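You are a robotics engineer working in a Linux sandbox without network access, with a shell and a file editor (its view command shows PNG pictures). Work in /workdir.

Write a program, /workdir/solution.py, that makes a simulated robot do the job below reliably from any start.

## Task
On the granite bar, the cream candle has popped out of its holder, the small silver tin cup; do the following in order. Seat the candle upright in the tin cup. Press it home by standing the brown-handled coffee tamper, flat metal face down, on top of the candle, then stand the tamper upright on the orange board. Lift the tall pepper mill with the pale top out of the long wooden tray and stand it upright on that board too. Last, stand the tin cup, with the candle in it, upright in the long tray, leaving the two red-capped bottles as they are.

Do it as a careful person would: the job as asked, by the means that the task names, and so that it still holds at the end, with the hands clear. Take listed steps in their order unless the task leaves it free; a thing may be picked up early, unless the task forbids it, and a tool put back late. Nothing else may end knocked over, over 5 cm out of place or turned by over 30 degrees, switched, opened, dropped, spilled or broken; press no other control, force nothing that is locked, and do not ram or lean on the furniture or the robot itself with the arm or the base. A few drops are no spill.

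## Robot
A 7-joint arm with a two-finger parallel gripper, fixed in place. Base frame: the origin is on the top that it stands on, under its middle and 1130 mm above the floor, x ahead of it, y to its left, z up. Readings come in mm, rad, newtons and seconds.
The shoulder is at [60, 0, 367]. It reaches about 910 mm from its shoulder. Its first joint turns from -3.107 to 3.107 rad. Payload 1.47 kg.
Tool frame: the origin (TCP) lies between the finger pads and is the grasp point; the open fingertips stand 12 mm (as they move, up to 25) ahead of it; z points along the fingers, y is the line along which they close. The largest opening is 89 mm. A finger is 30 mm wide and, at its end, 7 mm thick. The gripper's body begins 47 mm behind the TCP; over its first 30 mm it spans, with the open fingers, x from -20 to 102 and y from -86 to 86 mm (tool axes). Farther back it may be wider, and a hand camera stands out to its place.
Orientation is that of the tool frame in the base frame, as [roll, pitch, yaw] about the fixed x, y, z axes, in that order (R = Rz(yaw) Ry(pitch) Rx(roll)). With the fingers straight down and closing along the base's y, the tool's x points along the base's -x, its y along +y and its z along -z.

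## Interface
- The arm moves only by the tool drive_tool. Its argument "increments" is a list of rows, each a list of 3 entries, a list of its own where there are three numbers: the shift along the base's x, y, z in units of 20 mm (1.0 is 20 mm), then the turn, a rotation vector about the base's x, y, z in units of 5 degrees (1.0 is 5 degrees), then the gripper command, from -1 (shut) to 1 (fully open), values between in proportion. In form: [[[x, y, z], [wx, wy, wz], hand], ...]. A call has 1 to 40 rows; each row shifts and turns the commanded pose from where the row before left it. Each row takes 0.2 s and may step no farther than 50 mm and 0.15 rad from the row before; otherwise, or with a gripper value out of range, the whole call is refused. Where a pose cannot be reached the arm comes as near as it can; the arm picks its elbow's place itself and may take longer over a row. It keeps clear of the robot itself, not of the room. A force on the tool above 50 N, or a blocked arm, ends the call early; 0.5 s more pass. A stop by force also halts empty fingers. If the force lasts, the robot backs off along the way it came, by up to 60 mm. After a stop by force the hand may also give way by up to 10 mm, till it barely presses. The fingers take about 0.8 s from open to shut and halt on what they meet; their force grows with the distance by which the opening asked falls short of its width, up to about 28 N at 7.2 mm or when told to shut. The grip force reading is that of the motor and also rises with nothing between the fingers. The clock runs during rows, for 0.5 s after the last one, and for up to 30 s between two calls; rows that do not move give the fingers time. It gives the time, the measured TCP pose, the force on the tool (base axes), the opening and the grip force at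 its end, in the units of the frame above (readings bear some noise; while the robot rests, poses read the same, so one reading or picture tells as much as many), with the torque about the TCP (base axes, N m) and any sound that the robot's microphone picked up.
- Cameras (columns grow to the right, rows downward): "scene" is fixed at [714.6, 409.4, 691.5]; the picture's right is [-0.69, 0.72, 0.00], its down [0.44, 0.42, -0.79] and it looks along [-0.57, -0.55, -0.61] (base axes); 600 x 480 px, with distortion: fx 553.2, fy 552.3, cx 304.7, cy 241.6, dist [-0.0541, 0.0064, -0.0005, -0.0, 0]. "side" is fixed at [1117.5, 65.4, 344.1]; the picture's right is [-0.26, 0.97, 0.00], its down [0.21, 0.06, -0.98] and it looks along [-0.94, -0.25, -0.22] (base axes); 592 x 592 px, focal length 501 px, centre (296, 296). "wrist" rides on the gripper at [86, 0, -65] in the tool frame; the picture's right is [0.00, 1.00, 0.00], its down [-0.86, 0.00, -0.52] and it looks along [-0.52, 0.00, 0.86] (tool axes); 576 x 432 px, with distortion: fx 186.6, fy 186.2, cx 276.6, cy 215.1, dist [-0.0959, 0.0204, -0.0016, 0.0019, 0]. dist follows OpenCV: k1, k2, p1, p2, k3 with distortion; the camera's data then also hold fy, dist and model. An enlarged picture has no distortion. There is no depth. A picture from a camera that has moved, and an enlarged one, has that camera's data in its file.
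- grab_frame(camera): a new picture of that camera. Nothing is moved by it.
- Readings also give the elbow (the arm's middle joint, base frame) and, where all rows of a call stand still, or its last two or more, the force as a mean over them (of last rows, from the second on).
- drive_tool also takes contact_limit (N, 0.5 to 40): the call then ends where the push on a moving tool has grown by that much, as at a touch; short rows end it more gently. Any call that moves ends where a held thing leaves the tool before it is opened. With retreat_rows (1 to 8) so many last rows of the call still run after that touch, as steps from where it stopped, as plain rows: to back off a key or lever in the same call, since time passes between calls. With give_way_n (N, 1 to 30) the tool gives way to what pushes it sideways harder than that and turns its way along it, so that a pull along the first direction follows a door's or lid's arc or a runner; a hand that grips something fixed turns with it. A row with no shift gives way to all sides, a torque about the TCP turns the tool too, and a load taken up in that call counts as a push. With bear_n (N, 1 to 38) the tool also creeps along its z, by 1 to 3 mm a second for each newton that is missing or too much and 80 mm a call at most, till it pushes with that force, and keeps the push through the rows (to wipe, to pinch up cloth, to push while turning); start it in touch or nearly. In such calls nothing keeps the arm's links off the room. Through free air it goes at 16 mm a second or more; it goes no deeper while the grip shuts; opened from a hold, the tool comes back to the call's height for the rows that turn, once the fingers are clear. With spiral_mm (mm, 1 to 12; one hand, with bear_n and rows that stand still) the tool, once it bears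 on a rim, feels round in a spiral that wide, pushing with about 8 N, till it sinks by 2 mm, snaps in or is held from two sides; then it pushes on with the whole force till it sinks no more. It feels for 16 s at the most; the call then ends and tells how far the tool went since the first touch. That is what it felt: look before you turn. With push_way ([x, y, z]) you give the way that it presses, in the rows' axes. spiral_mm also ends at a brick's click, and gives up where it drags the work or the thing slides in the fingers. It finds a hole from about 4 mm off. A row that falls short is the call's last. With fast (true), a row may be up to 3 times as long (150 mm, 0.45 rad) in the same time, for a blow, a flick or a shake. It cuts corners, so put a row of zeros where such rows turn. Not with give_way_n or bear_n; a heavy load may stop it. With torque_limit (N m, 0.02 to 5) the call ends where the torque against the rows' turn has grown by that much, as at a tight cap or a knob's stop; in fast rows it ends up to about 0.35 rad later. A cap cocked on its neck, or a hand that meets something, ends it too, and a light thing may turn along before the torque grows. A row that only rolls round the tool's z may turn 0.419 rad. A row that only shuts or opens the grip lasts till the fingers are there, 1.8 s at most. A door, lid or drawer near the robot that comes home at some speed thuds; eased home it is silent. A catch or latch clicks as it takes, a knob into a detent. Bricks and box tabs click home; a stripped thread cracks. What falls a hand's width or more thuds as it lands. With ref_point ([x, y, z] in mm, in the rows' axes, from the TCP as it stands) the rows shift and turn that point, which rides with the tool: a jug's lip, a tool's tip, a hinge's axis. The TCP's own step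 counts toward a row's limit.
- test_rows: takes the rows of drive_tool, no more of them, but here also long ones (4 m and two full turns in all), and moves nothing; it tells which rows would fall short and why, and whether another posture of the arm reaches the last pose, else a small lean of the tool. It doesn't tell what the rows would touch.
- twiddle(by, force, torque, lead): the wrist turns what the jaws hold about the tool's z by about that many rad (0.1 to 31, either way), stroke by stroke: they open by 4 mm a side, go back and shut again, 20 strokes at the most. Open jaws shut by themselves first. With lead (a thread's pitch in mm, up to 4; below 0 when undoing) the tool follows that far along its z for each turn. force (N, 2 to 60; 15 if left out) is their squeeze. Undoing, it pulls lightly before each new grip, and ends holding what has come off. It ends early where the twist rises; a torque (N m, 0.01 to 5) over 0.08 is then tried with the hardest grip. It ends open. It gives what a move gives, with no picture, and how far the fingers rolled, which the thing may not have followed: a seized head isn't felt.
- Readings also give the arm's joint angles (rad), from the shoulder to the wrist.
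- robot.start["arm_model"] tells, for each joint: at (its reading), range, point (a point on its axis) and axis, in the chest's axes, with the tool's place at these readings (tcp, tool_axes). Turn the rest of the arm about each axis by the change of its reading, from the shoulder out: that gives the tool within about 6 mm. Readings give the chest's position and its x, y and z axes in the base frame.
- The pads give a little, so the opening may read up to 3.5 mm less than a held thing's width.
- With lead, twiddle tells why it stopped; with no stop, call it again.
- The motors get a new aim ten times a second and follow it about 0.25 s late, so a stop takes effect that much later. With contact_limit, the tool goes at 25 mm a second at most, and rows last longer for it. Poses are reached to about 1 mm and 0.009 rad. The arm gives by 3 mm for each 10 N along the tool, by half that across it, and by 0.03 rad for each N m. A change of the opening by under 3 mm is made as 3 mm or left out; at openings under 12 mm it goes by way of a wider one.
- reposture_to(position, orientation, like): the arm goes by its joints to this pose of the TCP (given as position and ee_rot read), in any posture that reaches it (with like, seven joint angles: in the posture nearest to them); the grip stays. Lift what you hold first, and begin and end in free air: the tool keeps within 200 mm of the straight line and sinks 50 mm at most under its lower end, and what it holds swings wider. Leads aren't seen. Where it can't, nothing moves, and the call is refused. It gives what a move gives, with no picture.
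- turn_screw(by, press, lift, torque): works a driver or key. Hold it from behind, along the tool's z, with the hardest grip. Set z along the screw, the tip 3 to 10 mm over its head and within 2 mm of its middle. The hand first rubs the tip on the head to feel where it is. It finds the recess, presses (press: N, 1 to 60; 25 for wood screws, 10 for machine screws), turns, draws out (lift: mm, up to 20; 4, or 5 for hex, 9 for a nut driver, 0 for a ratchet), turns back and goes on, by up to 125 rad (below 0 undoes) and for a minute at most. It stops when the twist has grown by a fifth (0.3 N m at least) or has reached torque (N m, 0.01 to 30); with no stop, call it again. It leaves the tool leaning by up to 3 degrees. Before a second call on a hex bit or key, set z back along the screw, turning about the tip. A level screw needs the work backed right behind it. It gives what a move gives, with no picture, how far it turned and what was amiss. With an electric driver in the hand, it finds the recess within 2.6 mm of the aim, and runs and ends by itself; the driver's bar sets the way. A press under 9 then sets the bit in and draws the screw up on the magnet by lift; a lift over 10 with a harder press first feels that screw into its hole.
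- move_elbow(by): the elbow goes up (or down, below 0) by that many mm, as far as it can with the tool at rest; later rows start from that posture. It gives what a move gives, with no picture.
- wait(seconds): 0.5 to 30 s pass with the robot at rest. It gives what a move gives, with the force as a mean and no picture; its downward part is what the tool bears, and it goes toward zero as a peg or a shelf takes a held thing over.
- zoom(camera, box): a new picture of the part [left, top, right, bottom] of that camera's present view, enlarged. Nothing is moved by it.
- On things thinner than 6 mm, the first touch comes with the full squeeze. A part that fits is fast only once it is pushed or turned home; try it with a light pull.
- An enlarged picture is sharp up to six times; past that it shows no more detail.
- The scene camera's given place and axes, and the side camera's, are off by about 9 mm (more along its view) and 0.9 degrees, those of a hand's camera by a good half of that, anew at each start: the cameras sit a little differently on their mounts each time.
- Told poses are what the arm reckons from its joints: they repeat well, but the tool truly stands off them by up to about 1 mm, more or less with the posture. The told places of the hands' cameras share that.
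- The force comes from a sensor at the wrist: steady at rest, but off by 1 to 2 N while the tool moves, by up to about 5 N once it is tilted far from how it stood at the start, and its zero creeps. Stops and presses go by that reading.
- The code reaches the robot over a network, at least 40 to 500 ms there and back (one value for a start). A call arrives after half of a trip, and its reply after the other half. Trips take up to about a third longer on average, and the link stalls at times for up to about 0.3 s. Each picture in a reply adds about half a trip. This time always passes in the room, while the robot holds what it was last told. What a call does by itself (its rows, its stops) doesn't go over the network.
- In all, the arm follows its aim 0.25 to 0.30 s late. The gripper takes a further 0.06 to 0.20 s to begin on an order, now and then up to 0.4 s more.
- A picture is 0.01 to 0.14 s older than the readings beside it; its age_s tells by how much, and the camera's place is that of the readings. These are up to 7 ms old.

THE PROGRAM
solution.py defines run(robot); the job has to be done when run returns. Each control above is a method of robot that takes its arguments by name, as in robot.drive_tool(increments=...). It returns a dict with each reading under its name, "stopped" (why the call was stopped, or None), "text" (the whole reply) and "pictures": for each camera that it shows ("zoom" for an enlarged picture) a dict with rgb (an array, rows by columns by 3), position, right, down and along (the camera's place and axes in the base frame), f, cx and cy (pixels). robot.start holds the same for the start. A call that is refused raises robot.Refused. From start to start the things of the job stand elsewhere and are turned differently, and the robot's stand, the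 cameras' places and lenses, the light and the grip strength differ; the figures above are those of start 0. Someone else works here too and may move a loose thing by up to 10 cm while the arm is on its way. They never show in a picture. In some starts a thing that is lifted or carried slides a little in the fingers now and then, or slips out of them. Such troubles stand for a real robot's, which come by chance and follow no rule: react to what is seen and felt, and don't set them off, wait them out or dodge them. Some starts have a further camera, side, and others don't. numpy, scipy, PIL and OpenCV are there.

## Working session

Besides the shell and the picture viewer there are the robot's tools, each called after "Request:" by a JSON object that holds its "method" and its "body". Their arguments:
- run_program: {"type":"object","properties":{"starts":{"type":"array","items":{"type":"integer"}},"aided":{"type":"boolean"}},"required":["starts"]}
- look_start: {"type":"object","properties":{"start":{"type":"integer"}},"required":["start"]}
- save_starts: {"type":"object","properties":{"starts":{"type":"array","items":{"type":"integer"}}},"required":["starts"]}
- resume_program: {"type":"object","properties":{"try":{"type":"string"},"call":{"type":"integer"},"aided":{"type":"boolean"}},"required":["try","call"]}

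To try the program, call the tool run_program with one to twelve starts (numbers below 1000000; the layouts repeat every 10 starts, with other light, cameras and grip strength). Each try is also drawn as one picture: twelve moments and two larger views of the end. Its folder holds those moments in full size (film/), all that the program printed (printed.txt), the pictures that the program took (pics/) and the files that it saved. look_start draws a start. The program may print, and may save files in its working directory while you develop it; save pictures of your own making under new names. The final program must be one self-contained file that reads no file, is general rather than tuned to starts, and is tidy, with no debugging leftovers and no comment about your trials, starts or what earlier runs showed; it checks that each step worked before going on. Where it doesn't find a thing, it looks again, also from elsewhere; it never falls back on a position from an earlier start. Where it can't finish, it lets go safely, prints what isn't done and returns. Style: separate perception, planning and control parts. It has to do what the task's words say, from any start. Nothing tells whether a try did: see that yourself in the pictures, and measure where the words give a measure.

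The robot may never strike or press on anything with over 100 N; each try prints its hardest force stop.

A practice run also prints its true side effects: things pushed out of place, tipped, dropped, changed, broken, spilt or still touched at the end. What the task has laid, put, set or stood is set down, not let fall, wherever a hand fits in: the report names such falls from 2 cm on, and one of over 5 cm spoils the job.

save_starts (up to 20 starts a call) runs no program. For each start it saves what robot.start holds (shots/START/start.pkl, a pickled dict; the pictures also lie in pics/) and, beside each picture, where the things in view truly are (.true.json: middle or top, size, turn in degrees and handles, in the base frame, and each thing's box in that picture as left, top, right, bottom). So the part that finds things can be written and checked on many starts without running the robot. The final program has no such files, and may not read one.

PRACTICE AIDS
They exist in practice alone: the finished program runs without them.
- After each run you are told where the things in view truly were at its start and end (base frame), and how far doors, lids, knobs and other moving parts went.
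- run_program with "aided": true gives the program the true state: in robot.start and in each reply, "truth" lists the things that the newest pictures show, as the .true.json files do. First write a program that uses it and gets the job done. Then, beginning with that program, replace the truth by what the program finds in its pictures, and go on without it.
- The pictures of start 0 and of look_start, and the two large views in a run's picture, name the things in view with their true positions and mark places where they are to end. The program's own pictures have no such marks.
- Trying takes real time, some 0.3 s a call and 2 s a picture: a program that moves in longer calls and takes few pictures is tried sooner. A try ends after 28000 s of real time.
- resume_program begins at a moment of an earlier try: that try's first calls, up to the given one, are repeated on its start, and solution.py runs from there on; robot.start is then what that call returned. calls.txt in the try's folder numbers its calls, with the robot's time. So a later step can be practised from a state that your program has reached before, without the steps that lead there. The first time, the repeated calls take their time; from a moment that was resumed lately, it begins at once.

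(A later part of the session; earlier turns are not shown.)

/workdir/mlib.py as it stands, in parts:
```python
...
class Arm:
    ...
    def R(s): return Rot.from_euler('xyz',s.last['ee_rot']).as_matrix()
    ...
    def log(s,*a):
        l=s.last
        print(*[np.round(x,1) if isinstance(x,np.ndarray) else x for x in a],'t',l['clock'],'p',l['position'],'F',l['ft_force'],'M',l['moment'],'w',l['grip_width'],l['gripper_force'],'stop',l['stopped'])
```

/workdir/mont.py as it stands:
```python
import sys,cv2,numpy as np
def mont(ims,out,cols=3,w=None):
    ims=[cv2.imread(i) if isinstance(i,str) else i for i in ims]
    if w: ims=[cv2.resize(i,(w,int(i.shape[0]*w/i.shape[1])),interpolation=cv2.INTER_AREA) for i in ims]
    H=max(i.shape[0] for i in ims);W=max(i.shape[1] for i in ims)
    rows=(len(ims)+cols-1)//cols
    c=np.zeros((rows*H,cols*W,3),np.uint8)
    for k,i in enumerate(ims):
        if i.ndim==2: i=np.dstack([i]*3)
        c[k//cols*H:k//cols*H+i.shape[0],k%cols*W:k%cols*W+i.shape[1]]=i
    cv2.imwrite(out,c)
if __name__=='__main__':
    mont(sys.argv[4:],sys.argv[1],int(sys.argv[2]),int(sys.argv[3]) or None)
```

Request:
{"method": "run_program", "body": {"starts": [3,4,7,9,11,16], "aided": true}}

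```text
start 3: the program ran to its end; ended at 50 s after 37 calls; force stops 0; side effects: none; picture: runs/005_start3/film.png
truly, at the start (base frame, mm): candle middle [391.0, -143.0, 35.0], turned -54.0 degrees; tin cup middle [132.0, -199.0, 25.0], turned 60.0 degrees; tamper middle [371.0, 182.0, 43.0], turned 143.0 degrees; orange board middle [340.0, -10.0, 2.0], turned 90.0 degrees; pepper pot middle [274.0, -374.0, 136.0], turned -93.0 degrees; wooden tray middle [270.0, -480.0, 31.0], turned 90.0 degrees; microwave power dial middle [398.0, 321.0, 212.0], turned to 180.0 degrees (shut 0.0, open 180.0); microwave timer dial middle [398.0, 321.0, 106.0], turned to -0.0 degrees (shut 0.0, open 300.0)
truly, at the end (base frame, mm): candle middle [391.0, -143.0, 35.0], turned -54.0 degrees; tin cup middle [132.0, -199.0, 25.0], turned 60.0 degrees; tamper middle [371.0, 182.0, 43.0], turned 143.0 degrees; orange board middle [340.0, -10.0, 2.0], turned 90.0 degrees; pepper pot middle [274.0, -374.0, 136.0], turned -93.0 degrees; wooden tray middle [270.0, -480.0, 31.0], turned 90.0 degrees; vinegar bottle middle [270.0, -495.0, 130.0], turned -105.0 degrees; vinegar bottle middle [270.0, -575.0, 130.0], turned -143.0 degrees; straw mat middle [301.0, -468.0, 2.0], its own corners [[403.0, -703.0, 2.0], [401.0, -246.0, 2.0], [204.0, -237.0, 2.0], [206.0, -694.0, 2.0]], 100% lying open
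truly, parts that move: microwave power dial turns from 0 (shut) to 180 (open) degrees: 180 at the start, 180 to 180 on the way, 180 at the end; microwave timer dial turns from 0 (shut) to 300 (open) degrees: -0 at the start, -0 to -0 on the way, -0 at the end; microwave door turns from 0 (shut) to 100 (open) degrees: 0 at the start, 0 to 0 on the way, 0 at the end; microwave turntable turns from 0 (shut) to 90 (open) degrees: 0 at the start, 0 to 0 on the way, 0 at the end
dict_keys(['stopped', 'text', 'would fall short', 'truth', 'pictures'])
every row is in reach

start 4: the program ran to its end; ended at 45 s after 37 calls; force stops 0; side effects: none; picture: runs/005_start4/film.png
truly, at the start (base frame, mm): candle middle [462.0, -231.0, 35.0], turned -142.0 degrees; tin cup middle [123.0, -215.0, 25.0], turned -8.0 degrees; tamper middle [439.0, 240.0, 43.0], turned 75.0 degrees; orange board middle [310.0, 10.0, 2.0], turned -61.0 degrees; pepper pot middle [271.0, -400.0, 136.0], turned 90.0 degrees; wooden tray middle [270.0, -480.0, 31.0], turned 90.0 degrees; microwave power dial middle [398.0, 321.0, 212.0], turned to 180.0 degrees (shut 0.0, open 180.0); microwave timer dial middle [398.0, 321.0, 106.0], turned to -0.0 degrees (shut 0.0, open 300.0); microwave door middle [159.0, 348.0, 154.0], turned to 0.0 degrees (shut 0.0, open 100.0); tea box middle [365.0, 500.0, 375.0], turned 10.0 degrees
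truly, at the end (base frame, mm): candle middle [462.0, -231.0, 35.0], turned -142.0 degrees; tin cup middle [123.0, -215.0, 25.0], turned -8.0 degrees; tamper middle [439.0, 240.0, 43.0], turned 75.0 degrees; orange board middle [310.0, 10.0, 2.0], turned -61.0 degrees; pepper pot middle [271.0, -400.0, 136.0], turned 90.0 degrees; wooden tray middle [270.0, -480.0, 31.0], turned 90.0 degrees; vinegar bottle middle [271.0, -495.0, 130.0], turned -105.0 degrees; vinegar bottle middle [271.0, -575.0, 130.0], turned -143.0 degrees; straw mat middle [301.0, -468.0, 2.0], its own corners [[403.0, -703.0, 2.0], [401.0, -246.0, 2.0], [204.0, -237.0, 2.0], [206.0, -694.0, 2.0]], 100% lying open
truly, parts that move: microwave power dial turns from 0 (shut) to 180 (open) degrees: 180 at the start, 180 to 180 on the way, 180 at the end; microwave timer dial turns from 0 (shut) to 300 (open) degrees: -0 at the start, -0 to -0 on the way, -0 at the end; microwave door turns from 0 (shut) to 100 (open) degrees: 0 at the start, 0 to 0 on the way, 0 at the end; microwave turntable turns from 0 (shut) to 90 (open) degrees: 0 at the start, 0 to 0 on the way, 0 at the end
dict_keys(['stopped', 'text', 'would fall short', 'truth', 'pictures'])
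every row is in reach

start 7: the program ran to its end; ended at 46 s after 37 calls; force stops 0; side effects: none; picture: runs/005_start7/film.png
truly, at the start (base frame, mm): candle middle [450.0, -80.0, 35.0], turned 90.0 degrees; tin cup middle [461.0, -187.0, 25.0], turned -41.0 degrees; tamper middle [401.0, 313.0, 43.0], turned 59.0 degrees; orange board middle [371.0, 89.0, 2.0], turned -92.0 degrees; pepper pot middle [271.0, -300.0, 136.0], turned 90.0 degrees; wooden tray middle [270.0, -380.0, 31.0], turned 90.0 degrees; vinegar bottle middle [271.0, -395.0, 130.0], turned -105.0 degrees; straw mat middle [301.0, -368.0, 2.0], its own corners [[403.0, -603.0, 2.0], [401.0, -146.0, 2.0], [204.0, -137.0, 2.0], [206.0, -594.0, 2.0]], 100% lying open
truly, at the end (base frame, mm): candle middle [450.0, -80.0, 35.0], turned 90.0 degrees; tin cup middle [461.0, -187.0, 25.0], turned -41.0 degrees; tamper middle [401.0, 313.0, 43.0], turned 59.0 degrees; orange board middle [371.0, 89.0, 2.0], turned -92.0 degrees; pepper pot middle [271.0, -300.0, 136.0], turned 90.0 degrees; wooden tray middle [270.0, -380.0, 31.0], turned 90.0 degrees; vinegar bottle middle [271.0, -395.0, 130.0], turned -105.0 degrees; vinegar bottle middle [271.0, -475.0, 130.0], turned -143.0 degrees; straw mat middle [301.0, -368.0, 2.0], its own corners [[403.0, -603.0, 2.0], [401.0, -146.0, 2.0], [204.0, -137.0, 2.0], [206.0, -594.0, 2.0]], 100% lying open
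truly, parts that move: microwave power dial turns from 0 (shut) to 180 (open) degrees: 180 at the start, 180 to 180 on the way, 180 at the end; microwave timer dial turns from 0 (shut) to 300 (open) degrees: -0 at the start, -0 to -0 on the way, -0 at the end; microwave door turns from 0 (shut) to 100 (open) degrees: 0 at the start, 0 to 0 on the way, 0 at the end; microwave turntable turns from 0 (shut) to 90 (open) degrees: 0 at the start, 0 to 0 on the way, 0 at the end
dict_keys(['stopped', 'text', 'would fall short', 'truth', 'pictures'])
every row is in reach

start 9: the program ran to its end; ended at 50 s after 37 calls; force stops 0; side effects: none; picture: runs/005_start9/film.png
truly, at the start (base frame, mm): candle middle [417.0, -36.0, 35.0], turned -32.0 degrees; tin cup middle [273.0, -3.0, 25.0], turned -9.0 degrees; tamper middle [400.0, 431.0, 43.0], turned 30.0 degrees; orange board middle [284.0, 197.0, 2.0], turned 111.0 degrees; pepper pot middle [271.0, -250.0, 136.0], turned 90.0 degrees; wooden tray middle [270.0, -330.0, 31.0], turned 90.0 degrees; microwave power dial middle [398.0, 471.0, 212.0], turned to 180.0 degrees (shut 0.0, open 180.0); microwave timer dial middle [398.0, 471.0, 106.0], turned to -0.0 degrees (shut 0.0, open 300.0); microwave door middle [159.0, 498.0, 154.0], turned to 0.0 degrees (shut 0.0, open 100.0); dark plate middle [125.0, 640.0, 303.0], turned 90.0 degrees
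truly, at the end (base frame, mm): candle middle [417.0, -36.0, 35.0], turned -32.0 degrees; tin cup middle [273.0, -3.0, 25.0], turned -9.0 degrees; tamper middle [400.0, 431.0, 43.0], turned 30.0 degrees; orange board middle [284.0, 197.0, 2.0], turned 111.0 degrees; pepper pot middle [271.0, -250.0, 136.0], turned 90.0 degrees; wooden tray middle [270.0, -330.0, 31.0], turned 90.0 degrees; vinegar bottle middle [271.0, -345.0, 130.0], turned -105.0 degrees; vinegar bottle middle [271.0, -425.0, 130.0], turned -143.0 degrees; straw mat middle [301.0, -318.0, 2.0], its own corners [[403.0, -553.0, 2.0], [401.0, -96.0, 2.0], [204.0, -87.0, 2.0], [206.0, -544.0, 2.0]], 100% lying open
truly, parts that move: microwave power dial turns from 0 (shut) to 180 (open) degrees: 180 at the start, 180 to 180 on the way, 180 at the end; microwave timer dial turns from 0 (shut) to 300 (open) degrees: -0 at the start, -0 to -0 on the way, -0 at the end; microwave door turns from 0 (shut) to 100 (open) degrees: 0 at the start, 0 to 0 on the way, 0 at the end; bottle cooler right lid slides from 0 (shut) to 470 (open) mm: 0 at the start, 0 to 0 on the way, 0 at the end; microwave turntable turns from 0 (shut) to 90 (open) degrees: 0 at the start, 0 to 0 on the way, 0 at the end
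dict_keys(['stopped', 'text', 'would fall short', 'truth', 'pictures'])
every row is in reach

start 11: the program ran to its end; ended at 50 s after 37 calls; force stops 0; side effects: none; picture: runs/005_start11/film.png
truly, at the start (base frame, mm): candle middle [466.0, -248.0, 35.0], turned 126.0 degrees; tin cup middle [118.0, -263.0, 25.0], turned 137.0 degrees; tamper middle [418.0, 211.0, 43.0], turned 102.0 degrees; orange board middle [294.0, 11.0, 2.0], turned -71.0 degrees; pepper pot middle [271.0, -400.0, 136.0], turned 90.0 degrees; wooden tray middle [270.0, -480.0, 31.0], turned 90.0 degrees; vinegar bottle middle [271.0, -495.0, 130.0], turned -105.0 degrees; straw mat middle [301.0, -468.0, 2.0], its own corners [[403.0, -703.0, 2.0], [401.0, -246.0, 2.0], [204.0, -237.0, 2.0], [206.0, -694.0, 2.0]], 100% lying open
truly, at the end (base frame, mm): candle middle [466.0, -248.0, 35.0], turned 126.0 degrees; tin cup middle [118.0, -263.0, 25.0], turned 137.0 degrees; tamper middle [418.0, 211.0, 43.0], turned 102.0 degrees; orange board middle [294.0, 11.0, 2.0], turned -71.0 degrees; pepper pot middle [271.0, -400.0, 136.0], turned 90.0 degrees; wooden tray middle [270.0, -480.0, 31.0], turned 90.0 degrees; vinegar bottle middle [271.0, -495.0, 130.0], turned -105.0 degrees; vinegar bottle middle [271.0, -575.0, 130.0], turned -143.0 degrees; straw mat middle [301.0, -468.0, 2.0], its own corners [[403.0, -703.0, 2.0], [401.0, -246.0, 2.0], [204.0, -237.0, 2.0], [206.0, -694.0, 2.0]], 100% lying open
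truly, parts that move: microwave power dial turns from 0 (shut) to 180 (open) degrees: 180 at the start, 180 to 180 on the way, 180 at the end; microwave timer dial turns from 0 (shut) to 300 (open) degrees: -0 at the start, -0 to -0 on the way, -0 at the end; microwave door turns from 0 (shut) to 100 (open) degrees: 0 at the start, 0 to 0 on the way, 0 at the end; microwave turntable turns from 0 (shut) to 90 (open) degrees: 0 at the start, 0 to 0 on the way, 0 at the end
dict_keys(['stopped', 'text', 'would fall short', 'truth', 'pictures'])
every row is in reach

start 16: the program ran to its end; ended at 45 s after 37 calls; force stops 0; side effects: none; picture: runs/005_start16/film.png
truly, at the start (base frame, mm): candle middle [465.0, -220.0, 35.0], turned 107.0 degrees; tin cup middle [192.0, -146.0, 25.0], turned -100.0 degrees; tamper middle [400.0, 214.0, 43.0], turned -135.0 degrees; orange board middle [300.0, 26.0, 2.0], turned -94.0 degrees; pepper pot middle [271.0, -400.0, 136.0], turned 90.0 degrees; wooden tray middle [270.0, -480.0, 31.0], turned 90.0 degrees; vinegar bottle middle [271.0, -495.0, 130.0], turned -105.0 degrees; vinegar bottle middle [271.0, -575.0, 130.0], turned -143.0 degrees; straw mat middle [301.0, -468.0, 2.0], its own corners [[403.0, -703.0, 2.0], [401.0, -246.0, 2.0], [204.0, -237.0, 2.0], [206.0, -694.0, 2.0]], 100% lying open
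truly, at the end (base frame, mm): candle middle [465.0, -220.0, 35.0], turned 107.0 degrees; tin cup middle [192.0, -146.0, 25.0], turned -100.0 degrees; tamper middle [400.0, 214.0, 43.0], turned -135.0 degrees; orange board middle [300.0, 26.0, 2.0], turned -94.0 degrees; pepper pot middle [271.0, -400.0, 136.0], turned 90.0 degrees; wooden tray middle [270.0, -480.0, 31.0], turned 90.0 degrees; vinegar bottle middle [271.0, -495.0, 130.0], turned -105.0 degrees; vinegar bottle middle [271.0, -575.0, 130.0], turned -143.0 degrees; straw mat middle [301.0, -468.0, 2.0], its own corners [[403.0, -703.0, 2.0], [401.0, -246.0, 2.0], [204.0, -237.0, 2.0], [206.0, -694.0, 2.0]], 100% lying open
truly, parts that move: microwave power dial turns from 0 (shut) to 180 (open) degrees: 180 at the start, 180 to 180 on the way, 180 at the end; microwave timer dial turns from 0 (shut) to 300 (open) degrees: -0 at the start, -0 to -0 on the way, -0 at the end; microwave door turns from 0 (shut) to 100 (open) degrees: 0 at the start, 0 to 0 on the way, 0 at the end; microwave turntable turns from 0 (shut) to 90 (open) degrees: 0 at the start, 0 to 0 on the way, 0 at the end
dict_keys(['stopped', 'text', 'would fall short', 'truth', 'pictures'])
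every row is in reach
```

```bash
cd /workdir; grep -h test runs/005_start9/log.txt
cat > data.py <<'EOF'
import pickle,glob,cv2,numpy as np,os
def load(run):
    """list of (call index, name, kw, reply with rgb, truth)"""
    rec=pickle.load(open(run+'/rec.pkl','rb'))
    files={c:sorted(glob.glob(f'{run}/pics/*_{c}.png'),key=lambda f:int(os.path.basename(f).split('_')[0])) for c in('wrist','zoom','scene','side')}
    out=[]
    for i,(name,kw,rep,truth) in enumerate(rec):
        if isinstance(rep,dict):
            for c,p in rep['pictures'].items():
                if files[c]:
                    p['file']=files[c].pop(0); p['rgb']=cv2.imread(p['file'])[:,:,::-1].copy()
        out.append((i,name,kw,rep,truth))
    return out
def shots(run):
    out=[];last=None
    for i,name,kw,rep,truth in load(run):
        if not isinstance(rep,dict): continue
        if 'position' in rep: last=rep
        if name in('grab_frame','zoom'):
            for c,p in rep['pictures'].items(): out.append(dict(i=i,cam=kw['camera'],kind=c,pic=p,reading=last,truth=truth))
    return out
EOF
python3 -c "
from data import *;from mont import mont
a=shots('runs/005_start9');b=shots('runs/005_start3');c=shots('runs/005_start7')
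print([r[3]['would fall short'] for r in load('runs/005_start9') if r[1]=='test_rows'])
mont([s['pic']['file'] for s in [a[0],a[2],a[4],a[10],a[11],b[2],b[3],c[3],c[9]]],'tmp/a.png',3)"
```

```text
 #16 test would fall short: row 2, 3 (row 2: joint 2, 4 at its end (1 is at the shoulder); short by 109.0 mm and 0.0 rad; no clear posture reaches the last pose
 #17 test every row is in reachTraceback (most recent call last):
  File "<string>", line 4, in <module>
    print([r[3]['would fall short'] for r in load('runs/005_start9') if r[1]=='test_rows'])
           ~~~~^^^^^^^^^^^^^^^^^^^^
KeyError: 'would fall short'
```

View /workdir/tmp/a.png

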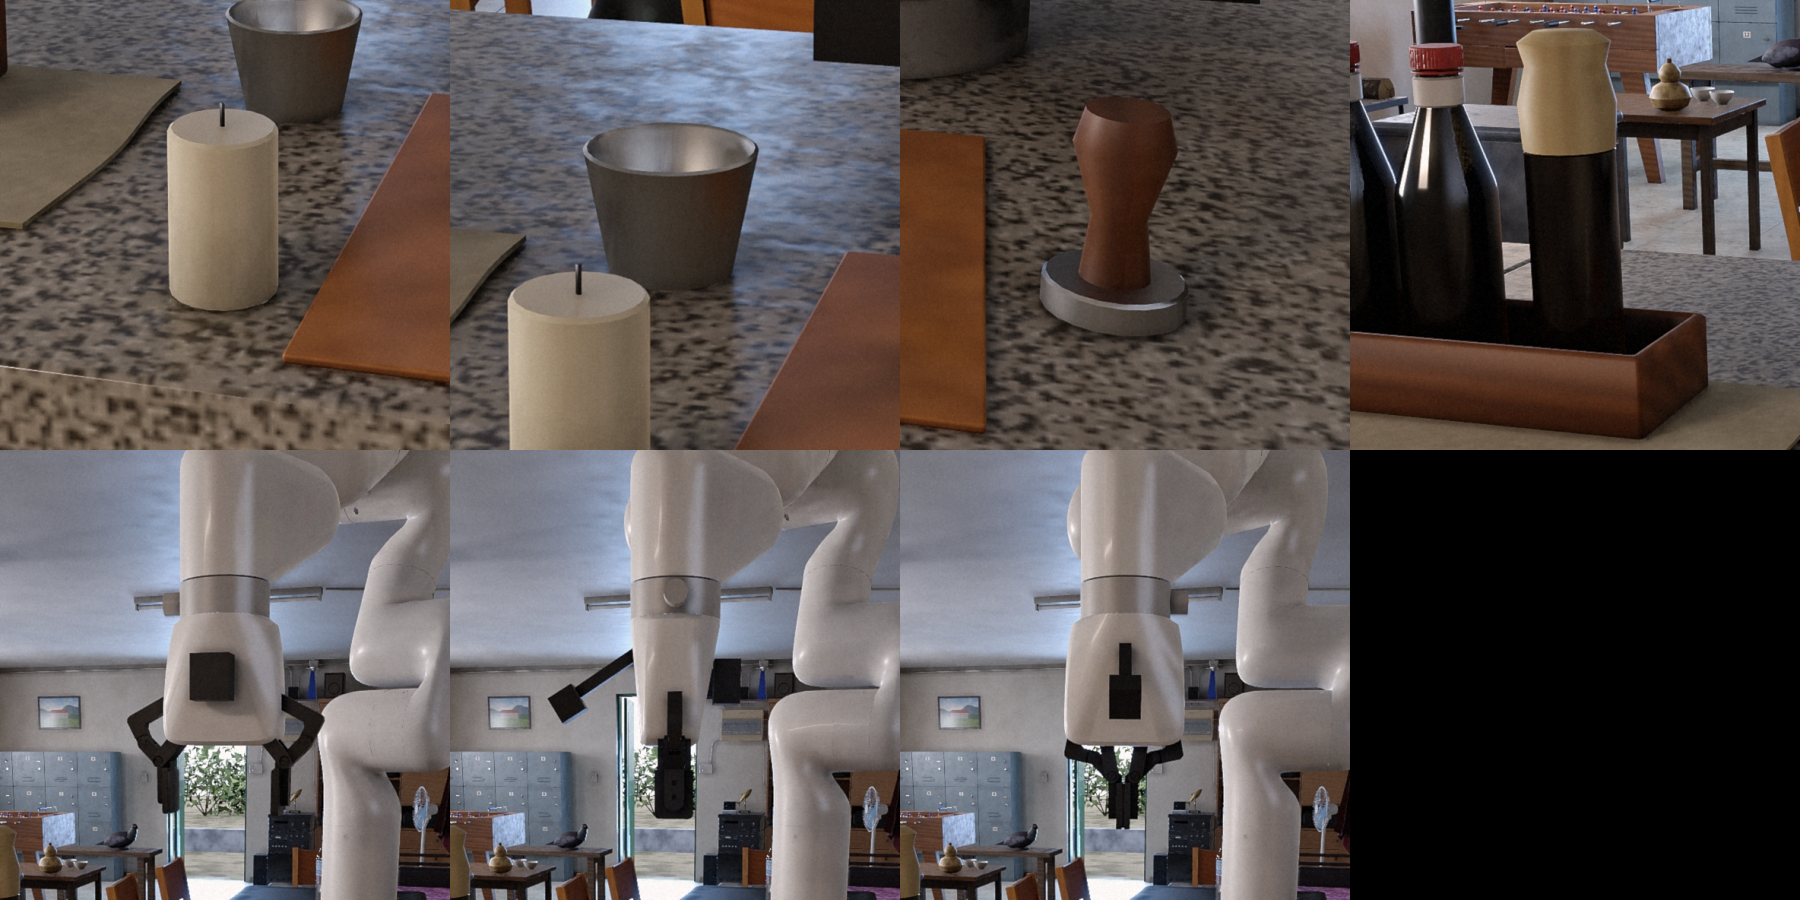

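```bash
cd /workdir; python3 -c "
from data import *;from mont import mont
a=shots('runs/005_start9');b=shots('runs/005_start3');c=shots('runs/005_start7')
mont([s['pic']['file'] for s in [a[0],a[2],a[4],a[10],a[11],b[2],b[3],c[3],c[9]]],'tmp/a.png',3)"
```

```text
(no output)
```

View /workdir/tmp/a.png

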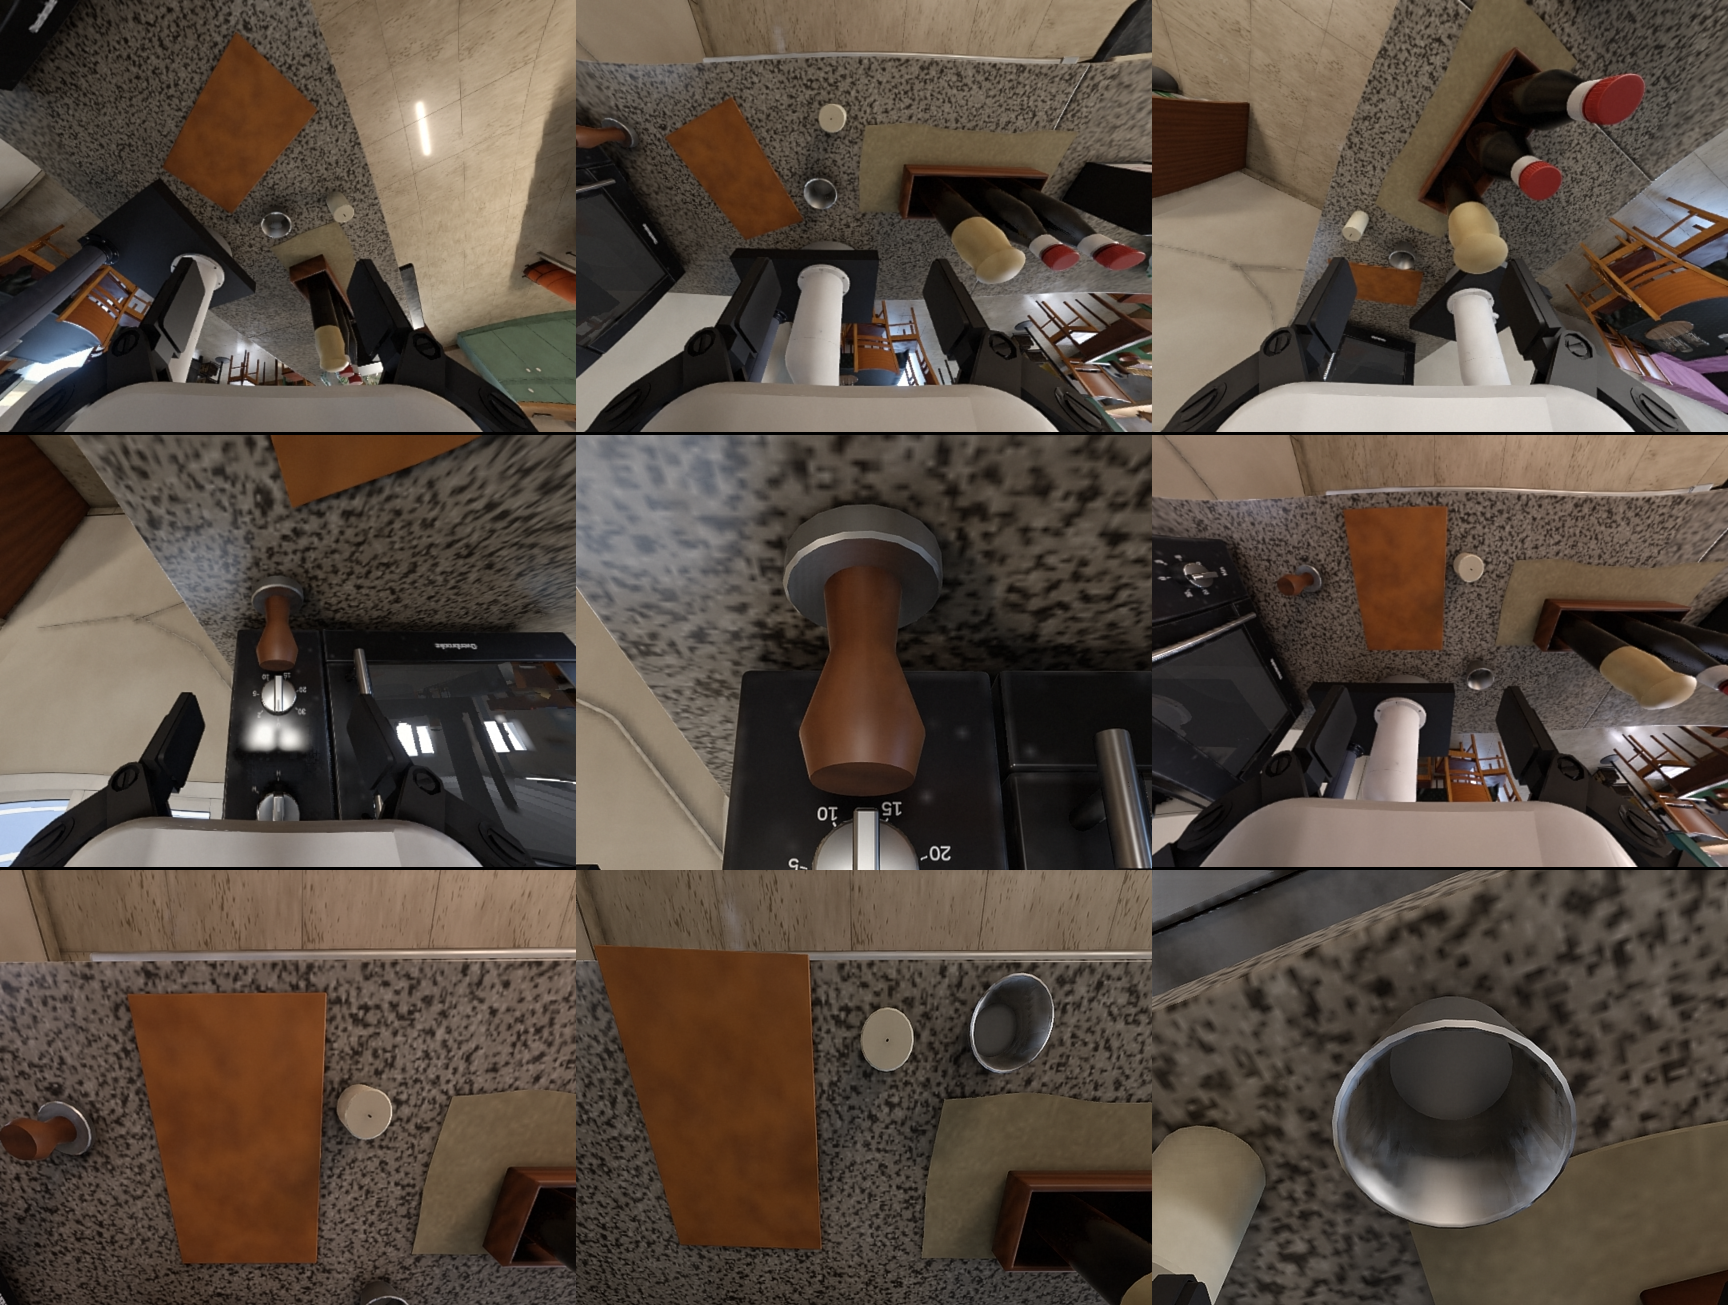

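```bash
cd /workdir; cat > t_cal.py <<'EOF'
import numpy as np,cv2,itertools,sys
from scipy.spatial.transform import Rotation
from scipy.optimize import least_squares
from data import *
class View:
    def __init__(s,pic,mount):
        s.rgb=pic['rgb']; s.mount=mount
        s.focal=np.array([pic['f'],pic.get('fy',pic['f'])]); s.centre=np.array([pic['cx'],pic['cy']])+OFF
        s.dist=np.array(pic.get('dist',np.zeros(5)))
        s.told_place=np.array(pic['position']); s.told_axes=Rotation.from_matrix(np.column_stack([pic['right'],pic['down'],pic['along']])).as_matrix()
    @property
    def place(s): return s.told_place+s.told_axes@s.mount[:3]
    @property
    def axes(s): return s.told_axes@Rotation.from_rotvec(s.mount[3:]).as_matrix()
    def project(s,X):
        c=(X-s.place)@s.axes; z=np.maximum(c[...,2],1e-3); x,y=c[...,0]/z,c[...,1]/z
        x=np.clip(x,-5,5);y=np.clip(y,-5,5)
        k1,k2,p1,p2,k3=s.dist; r=x*x+y*y; g=1+r*(k1+r*(k2+r*k3))
        return np.stack([x*g+2*p1*x*y+p2*(r+2*x*x),y*g+p1*(r+2*y*y)+2*p2*x*y],-1)*s.focal+s.centre
def grid(lo,hi,st,z=0):
    x,y=np.meshgrid(np.arange(lo[0],hi[0],st),np.arange(lo[1],hi[1],st),indexing='ij'); return np.dstack([x,y,np.full_like(x,z)]).astype(float)
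def warp(v,img,G):
    uv=v.project(G).astype(np.float32); return cv2.remap(img,uv,None,cv2.INTER_LINEAR)
def calib(views,mount,verbose=True):
    st=1.5;G=grid((50,-600),(560,500),st)
    for reach in (20,3):
        O=[]
        for v in views:
            g=warp(v,np.log(v.rgb.mean(2).astype(np.float32)+8),G); ok=cv2.erode((g>0).astype(np.uint8),np.ones((41,41)))
            O.append((cv2.GaussianBlur(g,(0,0),1)-cv2.GaussianBlur(g,(0,0),4),ok))
        M=[];h=16
        for a,b in itertools.combinations(range(len(views)),2):
            if np.allclose(views[a].told_place,views[b].told_place,atol=2): continue
            for i in range(h+reach,G.shape[0]-h-reach,24):
                for j in range(h+reach,G.shape[1]-h-reach,24):
                    if not(O[a][1][i,j] and O[b][1][i,j]): continue
                    t=O[a][0][i-h:i+h+1,j-h:j+h+1]
                    if np.median(np.abs(t))<0.04: continue
                    c=cv2.matchTemplate(O[b][0][i-h-reach:i+h+reach+1,j-h-reach:j+h+reach+1],t,cv2.TM_CCOEFF_NORMED)
                    p,q=np.unravel_index(c.argmax(),c.shape)
                    if c[p,q]<0.75 or min(p,q)==0 or max(p,q)==2*reach: continue
                    sub=lambda l,m,r:0.5*(l-r)/(l-2*m+r)
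                    d=np.array([p-reach+sub(*c[p-1:p+2,q]),q-reach+sub(*c[p,q-1:q+2]),0])*st
                    M.append((a,b,(G[i,j]-views[a].place)@views[a].axes,(G[i,j]+d-views[b].place)@views[b].axes))
        A,B,ra,rb=map(np.array,zip(*M))
        def res(m):
            mount[:]=m; C=np.array([v.place for v in views]);R=np.array([v.axes for v in views])
            def hit(I,r):
                d=np.einsum('nij,nj->ni',R[I],r); return C[I,:2]-d[:,:2]*(C[I,2]/d[:,2])[:,None]
            return (hit(A,ra)-hit(B,rb)).ravel()
        s=least_squares(res,mount.copy(),loss='cauchy',f_scale=2 if reach>5 else .5,x_scale=[1,1,1,.003,.003,.003]); r=res(s.x)
    if verbose: print(len(M),np.round(mount[:3],2),np.round(np.degrees(mount[3:]),3),'mad',np.round(np.median(np.abs(r)),3))
OFF=0
if __name__=='__main__':
  for run in sorted(glob.glob('runs/005*'))[:4]:
    S=shots(run); print(run)
    for OFF in(0,-0.5):
      for sel in ([0,2,4],[1,3,5],range(14)):
        m=np.zeros(6); print(OFF,len(sel),end=' '); calib([View(S[i]['pic'],m) for i in sel],m)
EOF
time python3 t_cal.py
```

```text
runs/005_start11
0 3 217 [-0.84  2.86  7.61] [ 0.168  0.04  -0.174] mad 0.174
0 3 123 [-1.43  1.81  7.29] [ 0.082  0.027 -0.195] mad 0.16
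0 14 1500 [-1.25  1.91  6.31] [ 0.095  0.062 -0.075] mad 0.351
-0.5 3 216 [-1.2   2.52  7.77] [ 0.276 -0.059 -0.152] mad 0.143
-0.5 3 123 [-1.67  1.55  7.61] [ 0.129 -0.019 -0.19 ] mad 0.135
-0.5 14 1509 [-1.59  1.71  6.47] [ 0.197 -0.007 -0.074] mad 0.242
runs/005_start16
0 3 266 [ 0.4   5.39 -4.25] [-0.148  0.75   0.336] mad 0.15
0 3 113 [-0.33  5.55  0.27] [-0.137  0.761  0.221] mad 0.117
0 14 1851 [-0.83  5.86  1.03] [-0.141  0.849  0.136] mad 0.425
-0.5 3 266 [ 0.14  5.11 -4.03] [-0.033  0.639  0.365] mad 0.12
-0.5 3 112 [-0.53  5.36  0.67] [-0.081  0.712  0.224] mad 0.087
-0.5 14 1854 [-1.    5.5   1.37] [-0.06   0.755  0.154] mad 0.286
runs/005_start3
0 3 311 [4.31 2.6  0.48] [-0.299 -0.441 -0.024] mad 0.139
0 3 101 [4.38 2.5  0.22] [-0.261 -0.535  0.033] mad 0.097
0 14 1984 [4.45 2.11 0.03] [-0.328 -0.482 -0.065] mad 0.321
-0.5 3 310 [4.02 2.25 0.77] [-0.194 -0.552  0.011] mad 0.11
-0.5 3 101 [4.09 2.31 0.43] [-0.204 -0.574  0.034] mad 0.059
-0.5 14 2004 [4.17 2.04 0.28] [-0.212 -0.576 -0.042] mad 0.203
runs/005_start4
0 3 244 [ 3.56 -0.7   5.15] [-0.089 -0.226 -0.386] mad 0.135
0 3 120 [ 3.45 -1.19  5.4 ] [-0.108 -0.283 -0.346] mad 0.072
0 14 1515 [ 3.88 -0.95  6.92] [-0.108 -0.295 -0.35 ] mad 0.312
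-0.5 3 242 [ 3.27 -1.08  5.55] [ 0.01  -0.336 -0.364] mad 0.112
-0.5 3 119 [ 3.19 -1.44  5.72] [-0.061 -0.327 -0.341] mad 0.072
-0.5 14 1514 [ 3.57 -1.11  7.09] [-0.008 -0.37  -0.345] mad 0.233
real	0m19.812s
user	0m20.770s
sys	0m1.176s
```

```bash
cd /workdir; cat > t_cal2.py <<'EOF'
import t_cal
from t_cal import *
t_cal.OFF=-0.5
src=open('t_cal.py').read()
src=src[src.index('def calib'):src.index('OFF=0')].replace("    if verbose:","    return A,B,ra,rb\n    if verbose:")
exec(src)
for run in sorted(glob.glob('runs/005*')):
    S=shots(run); m=np.zeros(6); V=[View(s['pic'],m) for s in S]
    A,B,ra,rb=calib(V,m); m0=m.copy(); print(run)
    for intr,post,rot in((0,0,0),(1,0,0),(0,1,0),(1,1,0),(0,1,1)):
        def res(x):
            m[:]=x[:6]; off=np.repeat(x[8:29].reshape(7,3),2,0)*post; ro=np.repeat(x[29:].reshape(7,3),2,0)*rot
            C=np.array([v.place for v in V])+off;R=Rotation.from_rotvec(ro*.001).as_matrix()@np.array([v.axes for v in V])
            def hit(I,r):
                r=r/r[:,2:]; r[:,:2]*=(1+intr*(x[6]+x[7]*(r[:,:2]**2).sum(1,keepdims=True))*.01)
                d=np.einsum('nij,nj->ni',R[I],r); return C[I,:2]-d[:,:2]*(C[I,2]/d[:,2])[:,None]
            e=(hit(A,ra)-hit(B,rb)).ravel(); e=np.sign(e)*np.sqrt(np.log1p((e/.5)**2))*.5
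            return np.r_[e,x[8:]*1.0,x[6:8]*.01]
        s=least_squares(res,np.r_[m0,np.zeros(44)],x_scale=[1,1,1,.003,.003,.003]+[1]*44,max_nfev=15); r=res(s.x)[:-44]
        print('  ',intr,post,rot,np.round(m[:3],2),np.round(np.degrees(m[3:]),2),np.round(s.x[6:8],2),'off',np.round(s.x[8:29].std(),2),np.round(s.x[29:].std(),2),'mad',np.round(np.median(np.abs(r)),3))
EOF
time python3 t_cal2.py
```

```text
runs/005_start11
   0 0 0 [-1.59  1.71  6.47] [ 0.2  -0.01 -0.07] [0. 0.] off 0.0 0.0 mad 0.229
   1 0 0 [-1.62  1.7   6.13] [ 0.19 -0.   -0.07] [-0.11  0.  ] off 0.0 0.0 mad 0.231
   0 1 0 [-1.65  1.97  6.34] [ 0.21 -0.06  0.04] [-0. -0.] off 0.34 0.0 mad 0.135
   1 1 0 [-1.62  2.03  6.43] [ 0.22 -0.06  0.04] [ 0.04 -0.02] off 0.36 0.0 mad 0.135
   0 1 1 [-1.55  2.13  6.39] [ 0.23 -0.07  0.  ] [-0. -0.] off 0.22 0.36 mad 0.123
runs/005_start16
   0 0 0 [-1.    5.5   1.37] [-0.06  0.75  0.15] [0. 0.] off 0.0 0.0 mad 0.266
   1 0 0 [-1.15  5.41  0.74] [-0.07  0.77  0.15] [-0.24  0.06] off 0.0 0.0 mad 0.253
   0 1 0 [-1.18  5.58  1.38] [-0.05  0.75  0.18] [-0. -0.] off 0.26 0.0 mad 0.172
   1 1 0 [-1.3   5.53  1.46] [-0.05  0.78  0.17] [-0.02  0.07] off 0.25 0.0 mad 0.172
   0 1 1 [-1.16  5.64  1.44] [-0.04  0.74  0.18] [0. 0.] off 0.17 0.53 mad 0.144
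runs/005_start3
   0 0 0 [4.17 2.04 0.28] [-0.21 -0.58 -0.04] [0. 0.] off 0.0 0.0 mad 0.195
   1 0 0 [4.18 2.07 0.44] [-0.21 -0.58 -0.04] [0.05 0.  ] off 0.0 0.0 mad 0.192
   0 1 0 [4.1  2.18 0.18] [-0.19 -0.53 -0.11] [ 0. -0.] off 0.22 0.0 mad 0.129
   1 1 0 [4.04 2.19 0.39] [-0.18 -0.52 -0.12] [0.05 0.04] off 0.24 0.0 mad 0.125
   0 1 1 [4.03 2.07 0.2 ] [-0.18 -0.55 -0.08] [0. 0.] off 0.23 0.51 mad 0.103
runs/005_start4
   0 0 0 [ 3.57 -1.11  7.09] [-0.01 -0.37 -0.35] [0. 0.] off 0.0 0.0 mad 0.221
   1 0 0 [ 3.54 -1.13  7.19] [-0.01 -0.37 -0.34] [0.   0.04] off 0.0 0.0 mad 0.221
   0 1 0 [ 3.8  -0.87  7.06] [ 0.03 -0.4  -0.35] [0. 0.] off 0.19 0.0 mad 0.12
   1 1 0 [ 3.74 -0.89  7.12] [ 0.03 -0.38 -0.36] [-0.01  0.04] off 0.2 0.0 mad 0.117
   0 1 1 [ 3.76 -0.92  7.12] [ 0.04 -0.4  -0.35] [-0. -0.] off 0.21 0.25 mad 0.116
runs/005_start7
   0 0 0 [-2.98 -1.74  7.66] [ 0.01 -0.1   0.08] [0. 0.] off 0.0 0.0 mad 0.211
   1 0 0 [-2.95 -1.95  6.71] [-0.02 -0.11  0.07] [-0.25 -0.04] off 0.0 0.0 mad 0.211
   0 1 0 [-3.24 -1.58  7.3 ] [ 0.02 -0.1   0.08] [0. 0.] off 0.22 0.0 mad 0.135
   1 1 0 [-3.15 -1.61  7.14] [ 0.02 -0.12  0.09] [-0.04 -0.03] off 0.22 0.0 mad 0.132
   0 1 1 [-3.27 -1.62  7.17] [ 0.02 -0.09  0.07] [ 0. -0.] off 0.16 0.47 mad 0.111
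runs/005_start9
   0 0 0 [ 1.44 -1.06  2.52] [-0.05 -0.06 -0.37] [0. 0.] off 0.0 0.0 mad 0.21
   1 0 0 [ 1.41 -1.03  2.75] [-0.04 -0.06 -0.37] [ 0.09 -0.01] off 0.0 0.0 mad 0.202
   0 1 0 [ 1.38 -1.27  2.55] [-0.07 -0.04 -0.37] [0. 0.] off 0.16 0.0 mad 0.111
   1 1 0 [ 1.38 -1.28  2.54] [-0.08 -0.04 -0.37] [-0.01  0.01] off 0.16 0.0 mad 0.112
   0 1 1 [ 1.45 -1.21  2.42] [-0.09 -0.04 -0.37] [-0.  0.] off 0.12 0.32 mad 0.093
real	0m19.937s
user	0m27.871s
sys	0m0.667s
```

```bash
cd /workdir; cat > t_col.py <<'EOF'
import t_cal
from t_cal import *
from mont import mont
t_cal.OFF=-0.5
M={'11':[-1.6,2,6.4,.22,-.06,.02],'16':[-1.2,5.6,1.4,-.05,.75,.18],'3':[4.1,2.1,.2,-.19,-.54,-.1],'4':[3.8,-.9,7.1,.03,-.4,-.35],'7':[-3.25,-1.6,7.2,.02,-.1,.08],'9':[1.4,-1.25,2.5,-.08,-.04,-.37]}
PROF={'candle':[(22,0),(22,68),(20.5,70)],'tin cup':[(24.5,0),(34.3,50),(32.3,50.5)],'tamper':[(28.5,0),(28.5,11),(26,14),(14,14),(12.5,42),(20,72),(16.5,85)],
'pepper pot':[(31,0),(31,168),(32,195),(27,228),(30,238),(24,247)],'vinegar bottle':[(34,0),(34,140),(16,205),(17,218),(17,235)]}
def views(k):
    m=np.array(M[k],float); m[3:]=np.radians(m[3:]); S=shots('runs/005_start'+k); return S,[View(s['pic'],m) for s in S]
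if __name__=='__main__':
  ims=[]
  for k,i,n in [('9',7,'candle'),('9',9,'tin cup'),('7',9,'tin cup'),('9',11,'tamper'),('9',13,'pepper pot'),('3',13,'pepper pot')]:
    S,V=views(k); t=S[i]['truth'][n]; im=V[i].rgb[:,:,::-1].copy(); im=(255*(im/255.)**.7).astype(np.uint8)
    th=np.linspace(0,2*np.pi,50)
    for r,z in PROF[n]:
        P=np.c_[t['centre'][0]+r*np.cos(th),t['centre'][1]+r*np.sin(th),0*th+z+t['foot_top_z'][0]]
        for u in V[i].project(P): cv2.circle(im,tuple(np.round(u).astype(int)),1,(0,255,0),-1)
    ims.append(im)
  mont(ims,'tmp/a.png',3)
  def col(v,P):
    uv=v.project(P); ok=(uv[:,0]>2)&(uv[:,0]<573)&(uv[:,1]>2)&(uv[:,1]<(250 if v.dist.any() else 430))
    if ok.mean()<.2: return None
    uv=np.round(uv[ok]).astype(int); return np.median(np.log(v.rgb[uv[:,1],uv[:,0]]+4.),0)
  rng=np.random.default_rng(0)
  for k in M:
    S,V=views(k); T=S[-1]['truth']; print(k,end=' ')
    out={}
    for v in V:
        c=np.array(T['tin cup']['centre']); P=np.c_[rng.uniform(100,480,3000),rng.uniform(-250,250,3000)+T['orange board']['centre'][1],np.zeros(3000)]
        P=P[abs(P[:,1]-T['orange board']['centre'][1])>130]
        g=col(v,P)
        if g is None: continue
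        print(np.round(np.exp(g)-4).astype(int)[[1]],end='')
        for n,z,r in[('candle',70,15),('tamper',85,12),('pepper pot',259,15),('orange board',4,60),('vinegar bottle',247,10),('straw mat',3,20),('wooden tray',59,1)]:
            if n not in T: continue
            c=np.array(T[n]['centre'][:2])+{'straw mat':[60,0],'wooden tray':[0,146]}.get(n,[0,0])
            q=col(v,np.c_[c+rng.uniform(-r,r,(50,2)),np.full(50,z)])
            if q is not None: q=q-g; out.setdefault(n,[]).append([q[0],q[0]-q[1],q[1]-q[2]])
    print(np.round(np.exp(g)-4) if g is not None else '')
    for n,q in out.items(): print('   ',n,np.round(np.percentile(q,[10,50,90],axis=0).T,2).tolist())
EOF
python3 t_col.py
```

```text
11 [73][82][68][72][65][70][72][66][73]
    candle [[0.54, 0.6, 0.65], [-0.01, -0.0, 0.0], [0.05, 0.06, 0.07]]
    pepper pot [[0.31, 0.32, 0.33], [0.04, 0.05, 0.06], [0.11, 0.15, 0.19]]
    orange board [[0.2, 0.26, 0.32], [0.4, 0.44, 0.45], [0.53, 0.61, 0.66]]
    straw mat [[0.23, 0.25, 0.35], [0.05, 0.06, 0.07], [0.16, 0.2, 0.2]]
    wooden tray [[-0.3, -0.25, -0.08], [0.26, 0.41, 0.41], [0.12, 0.22, 0.36]]
    tamper [[-0.35, -0.28, -0.27], [0.34, 0.36, 0.38], [0.13, 0.14, 0.18]]
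16 [72][87][57][71][70][74][69][64][66][72]
    candle [[0.58, 0.64, 0.74], [-0.02, -0.0, 0.02], [0.05, 0.07, 0.08]]
    pepper pot [[0.38, 0.38, 0.39], [0.04, 0.05, 0.06], [0.15, 0.2, 0.25]]
    orange board [[0.24, 0.3, 0.32], [0.41, 0.46, 0.48], [0.55, 0.59, 0.64]]
    straw mat [[0.27, 0.3, 0.38], [0.06, 0.08, 0.09], [0.19, 0.22, 0.23]]
    wooden tray [[-0.28, -0.25, -0.04], [0.21, 0.41, 0.47], [0.02, 0.22, 0.33]]
    tamper [[-0.34, -0.3, -0.29], [0.33, 0.37, 0.42], [0.12, 0.2, 0.27]]
3 [74][91][65][66][67][69][73][87][63][53][72][76]
    candle [[0.43, 0.55, 0.69], [-0.02, -0.01, 0.0], [0.01, 0.02, 0.04]]
    pepper pot [[0.25, 0.32, 0.33], [0.08, 0.08, 0.09], [0.16, 0.18, 0.18]]
    orange board [[0.11, 0.28, 0.33], [0.42, 0.45, 0.48], [0.53, 0.59, 0.62]]
    straw mat [[0.19, 0.21, 0.31], [0.05, 0.07, 0.07], [0.13, 0.15, 0.17]]
    wooden tray [[-0.65, -0.51, -0.32], [0.29, 0.43, 0.48], [0.07, 0.21, 0.28]]
    tamper [[-0.39, -0.36, -0.29], [0.36, 0.39, 0.45], [0.15, 0.18, 0.28]]
4 [72][70][67][69][74][79][81][66][65][76]
    tamper [[-0.29, -0.28, -0.24], [0.31, 0.35, 0.36], [0.13, 0.2, 0.24]]
    orange board [[0.21, 0.28, 0.31], [0.39, 0.42, 0.46], [0.53, 0.62, 0.64]]
    candle [[0.48, 0.58, 0.66], [-0.03, -0.01, 0.01], [0.05, 0.06, 0.09]]
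    straw mat [[0.24, 0.28, 0.36], [0.03, 0.04, 0.05], [0.17, 0.2, 0.21]]
    wooden tray [[-0.41, -0.33, -0.13], [0.29, 0.42, 0.46], [0.12, 0.19, 0.34]]
    pepper pot [[0.3, 0.32, 0.35], [0.04, 0.05, 0.07], [0.18, 0.19, 0.21]]
7 [59][74][65][60][53][63][66][72][56][61]
    candle [[0.52, 0.61, 0.67], [-0.02, -0.0, 0.01], [0.01, 0.03, 0.05]]
    pepper pot [[0.31, 0.32, 0.4], [0.05, 0.06, 0.07], [0.19, 0.2, 0.21]]
    orange board [[0.19, 0.27, 0.29], [0.43, 0.45, 0.46], [0.55, 0.6, 0.65]]
    vinegar bottle [[0.16, 0.16, 0.16], [0.87, 0.87, 0.87], [-0.12, -0.12, -0.12]]
    straw mat [[0.18, 0.22, 0.31], [0.05, 0.06, 0.07], [0.14, 0.17, 0.19]]
    wooden tray [[-0.39, -0.3, -0.22], [0.38, 0.45, 0.53], [0.27, 0.3, 0.38]]
    tamper [[-0.48, -0.44, -0.39], [0.39, 0.4, 0.46], [0.14, 0.17, 0.26]]
9 [61][67][59][70][75][82][78][65][56][63][51]
    candle [[0.46, 0.63, 0.73], [-0.02, -0.01, 0.01], [0.04, 0.05, 0.06]]
    orange board [[0.27, 0.3, 0.31], [0.43, 0.45, 0.46], [0.61, 0.63, 0.66]]
    straw mat [[0.23, 0.32, 0.48], [0.04, 0.05, 0.07], [0.17, 0.19, 0.19]]
    wooden tray [[-0.25, -0.01, 0.11], [0.28, 0.37, 0.42], [0.09, 0.26, 0.32]]
    vinegar bottle [[0.24, 0.24, 0.24], [0.92, 0.92, 0.92], [-0.03, -0.03, -0.03]]
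    tamper [[-0.37, -0.37, -0.37], [0.31, 0.31, 0.31], [0.12, 0.12, 0.12]]
    pepper pot [[0.62, 0.62, 0.62], [0.06, 0.06, 0.06], [0.2, 0.2, 0.2]]
```

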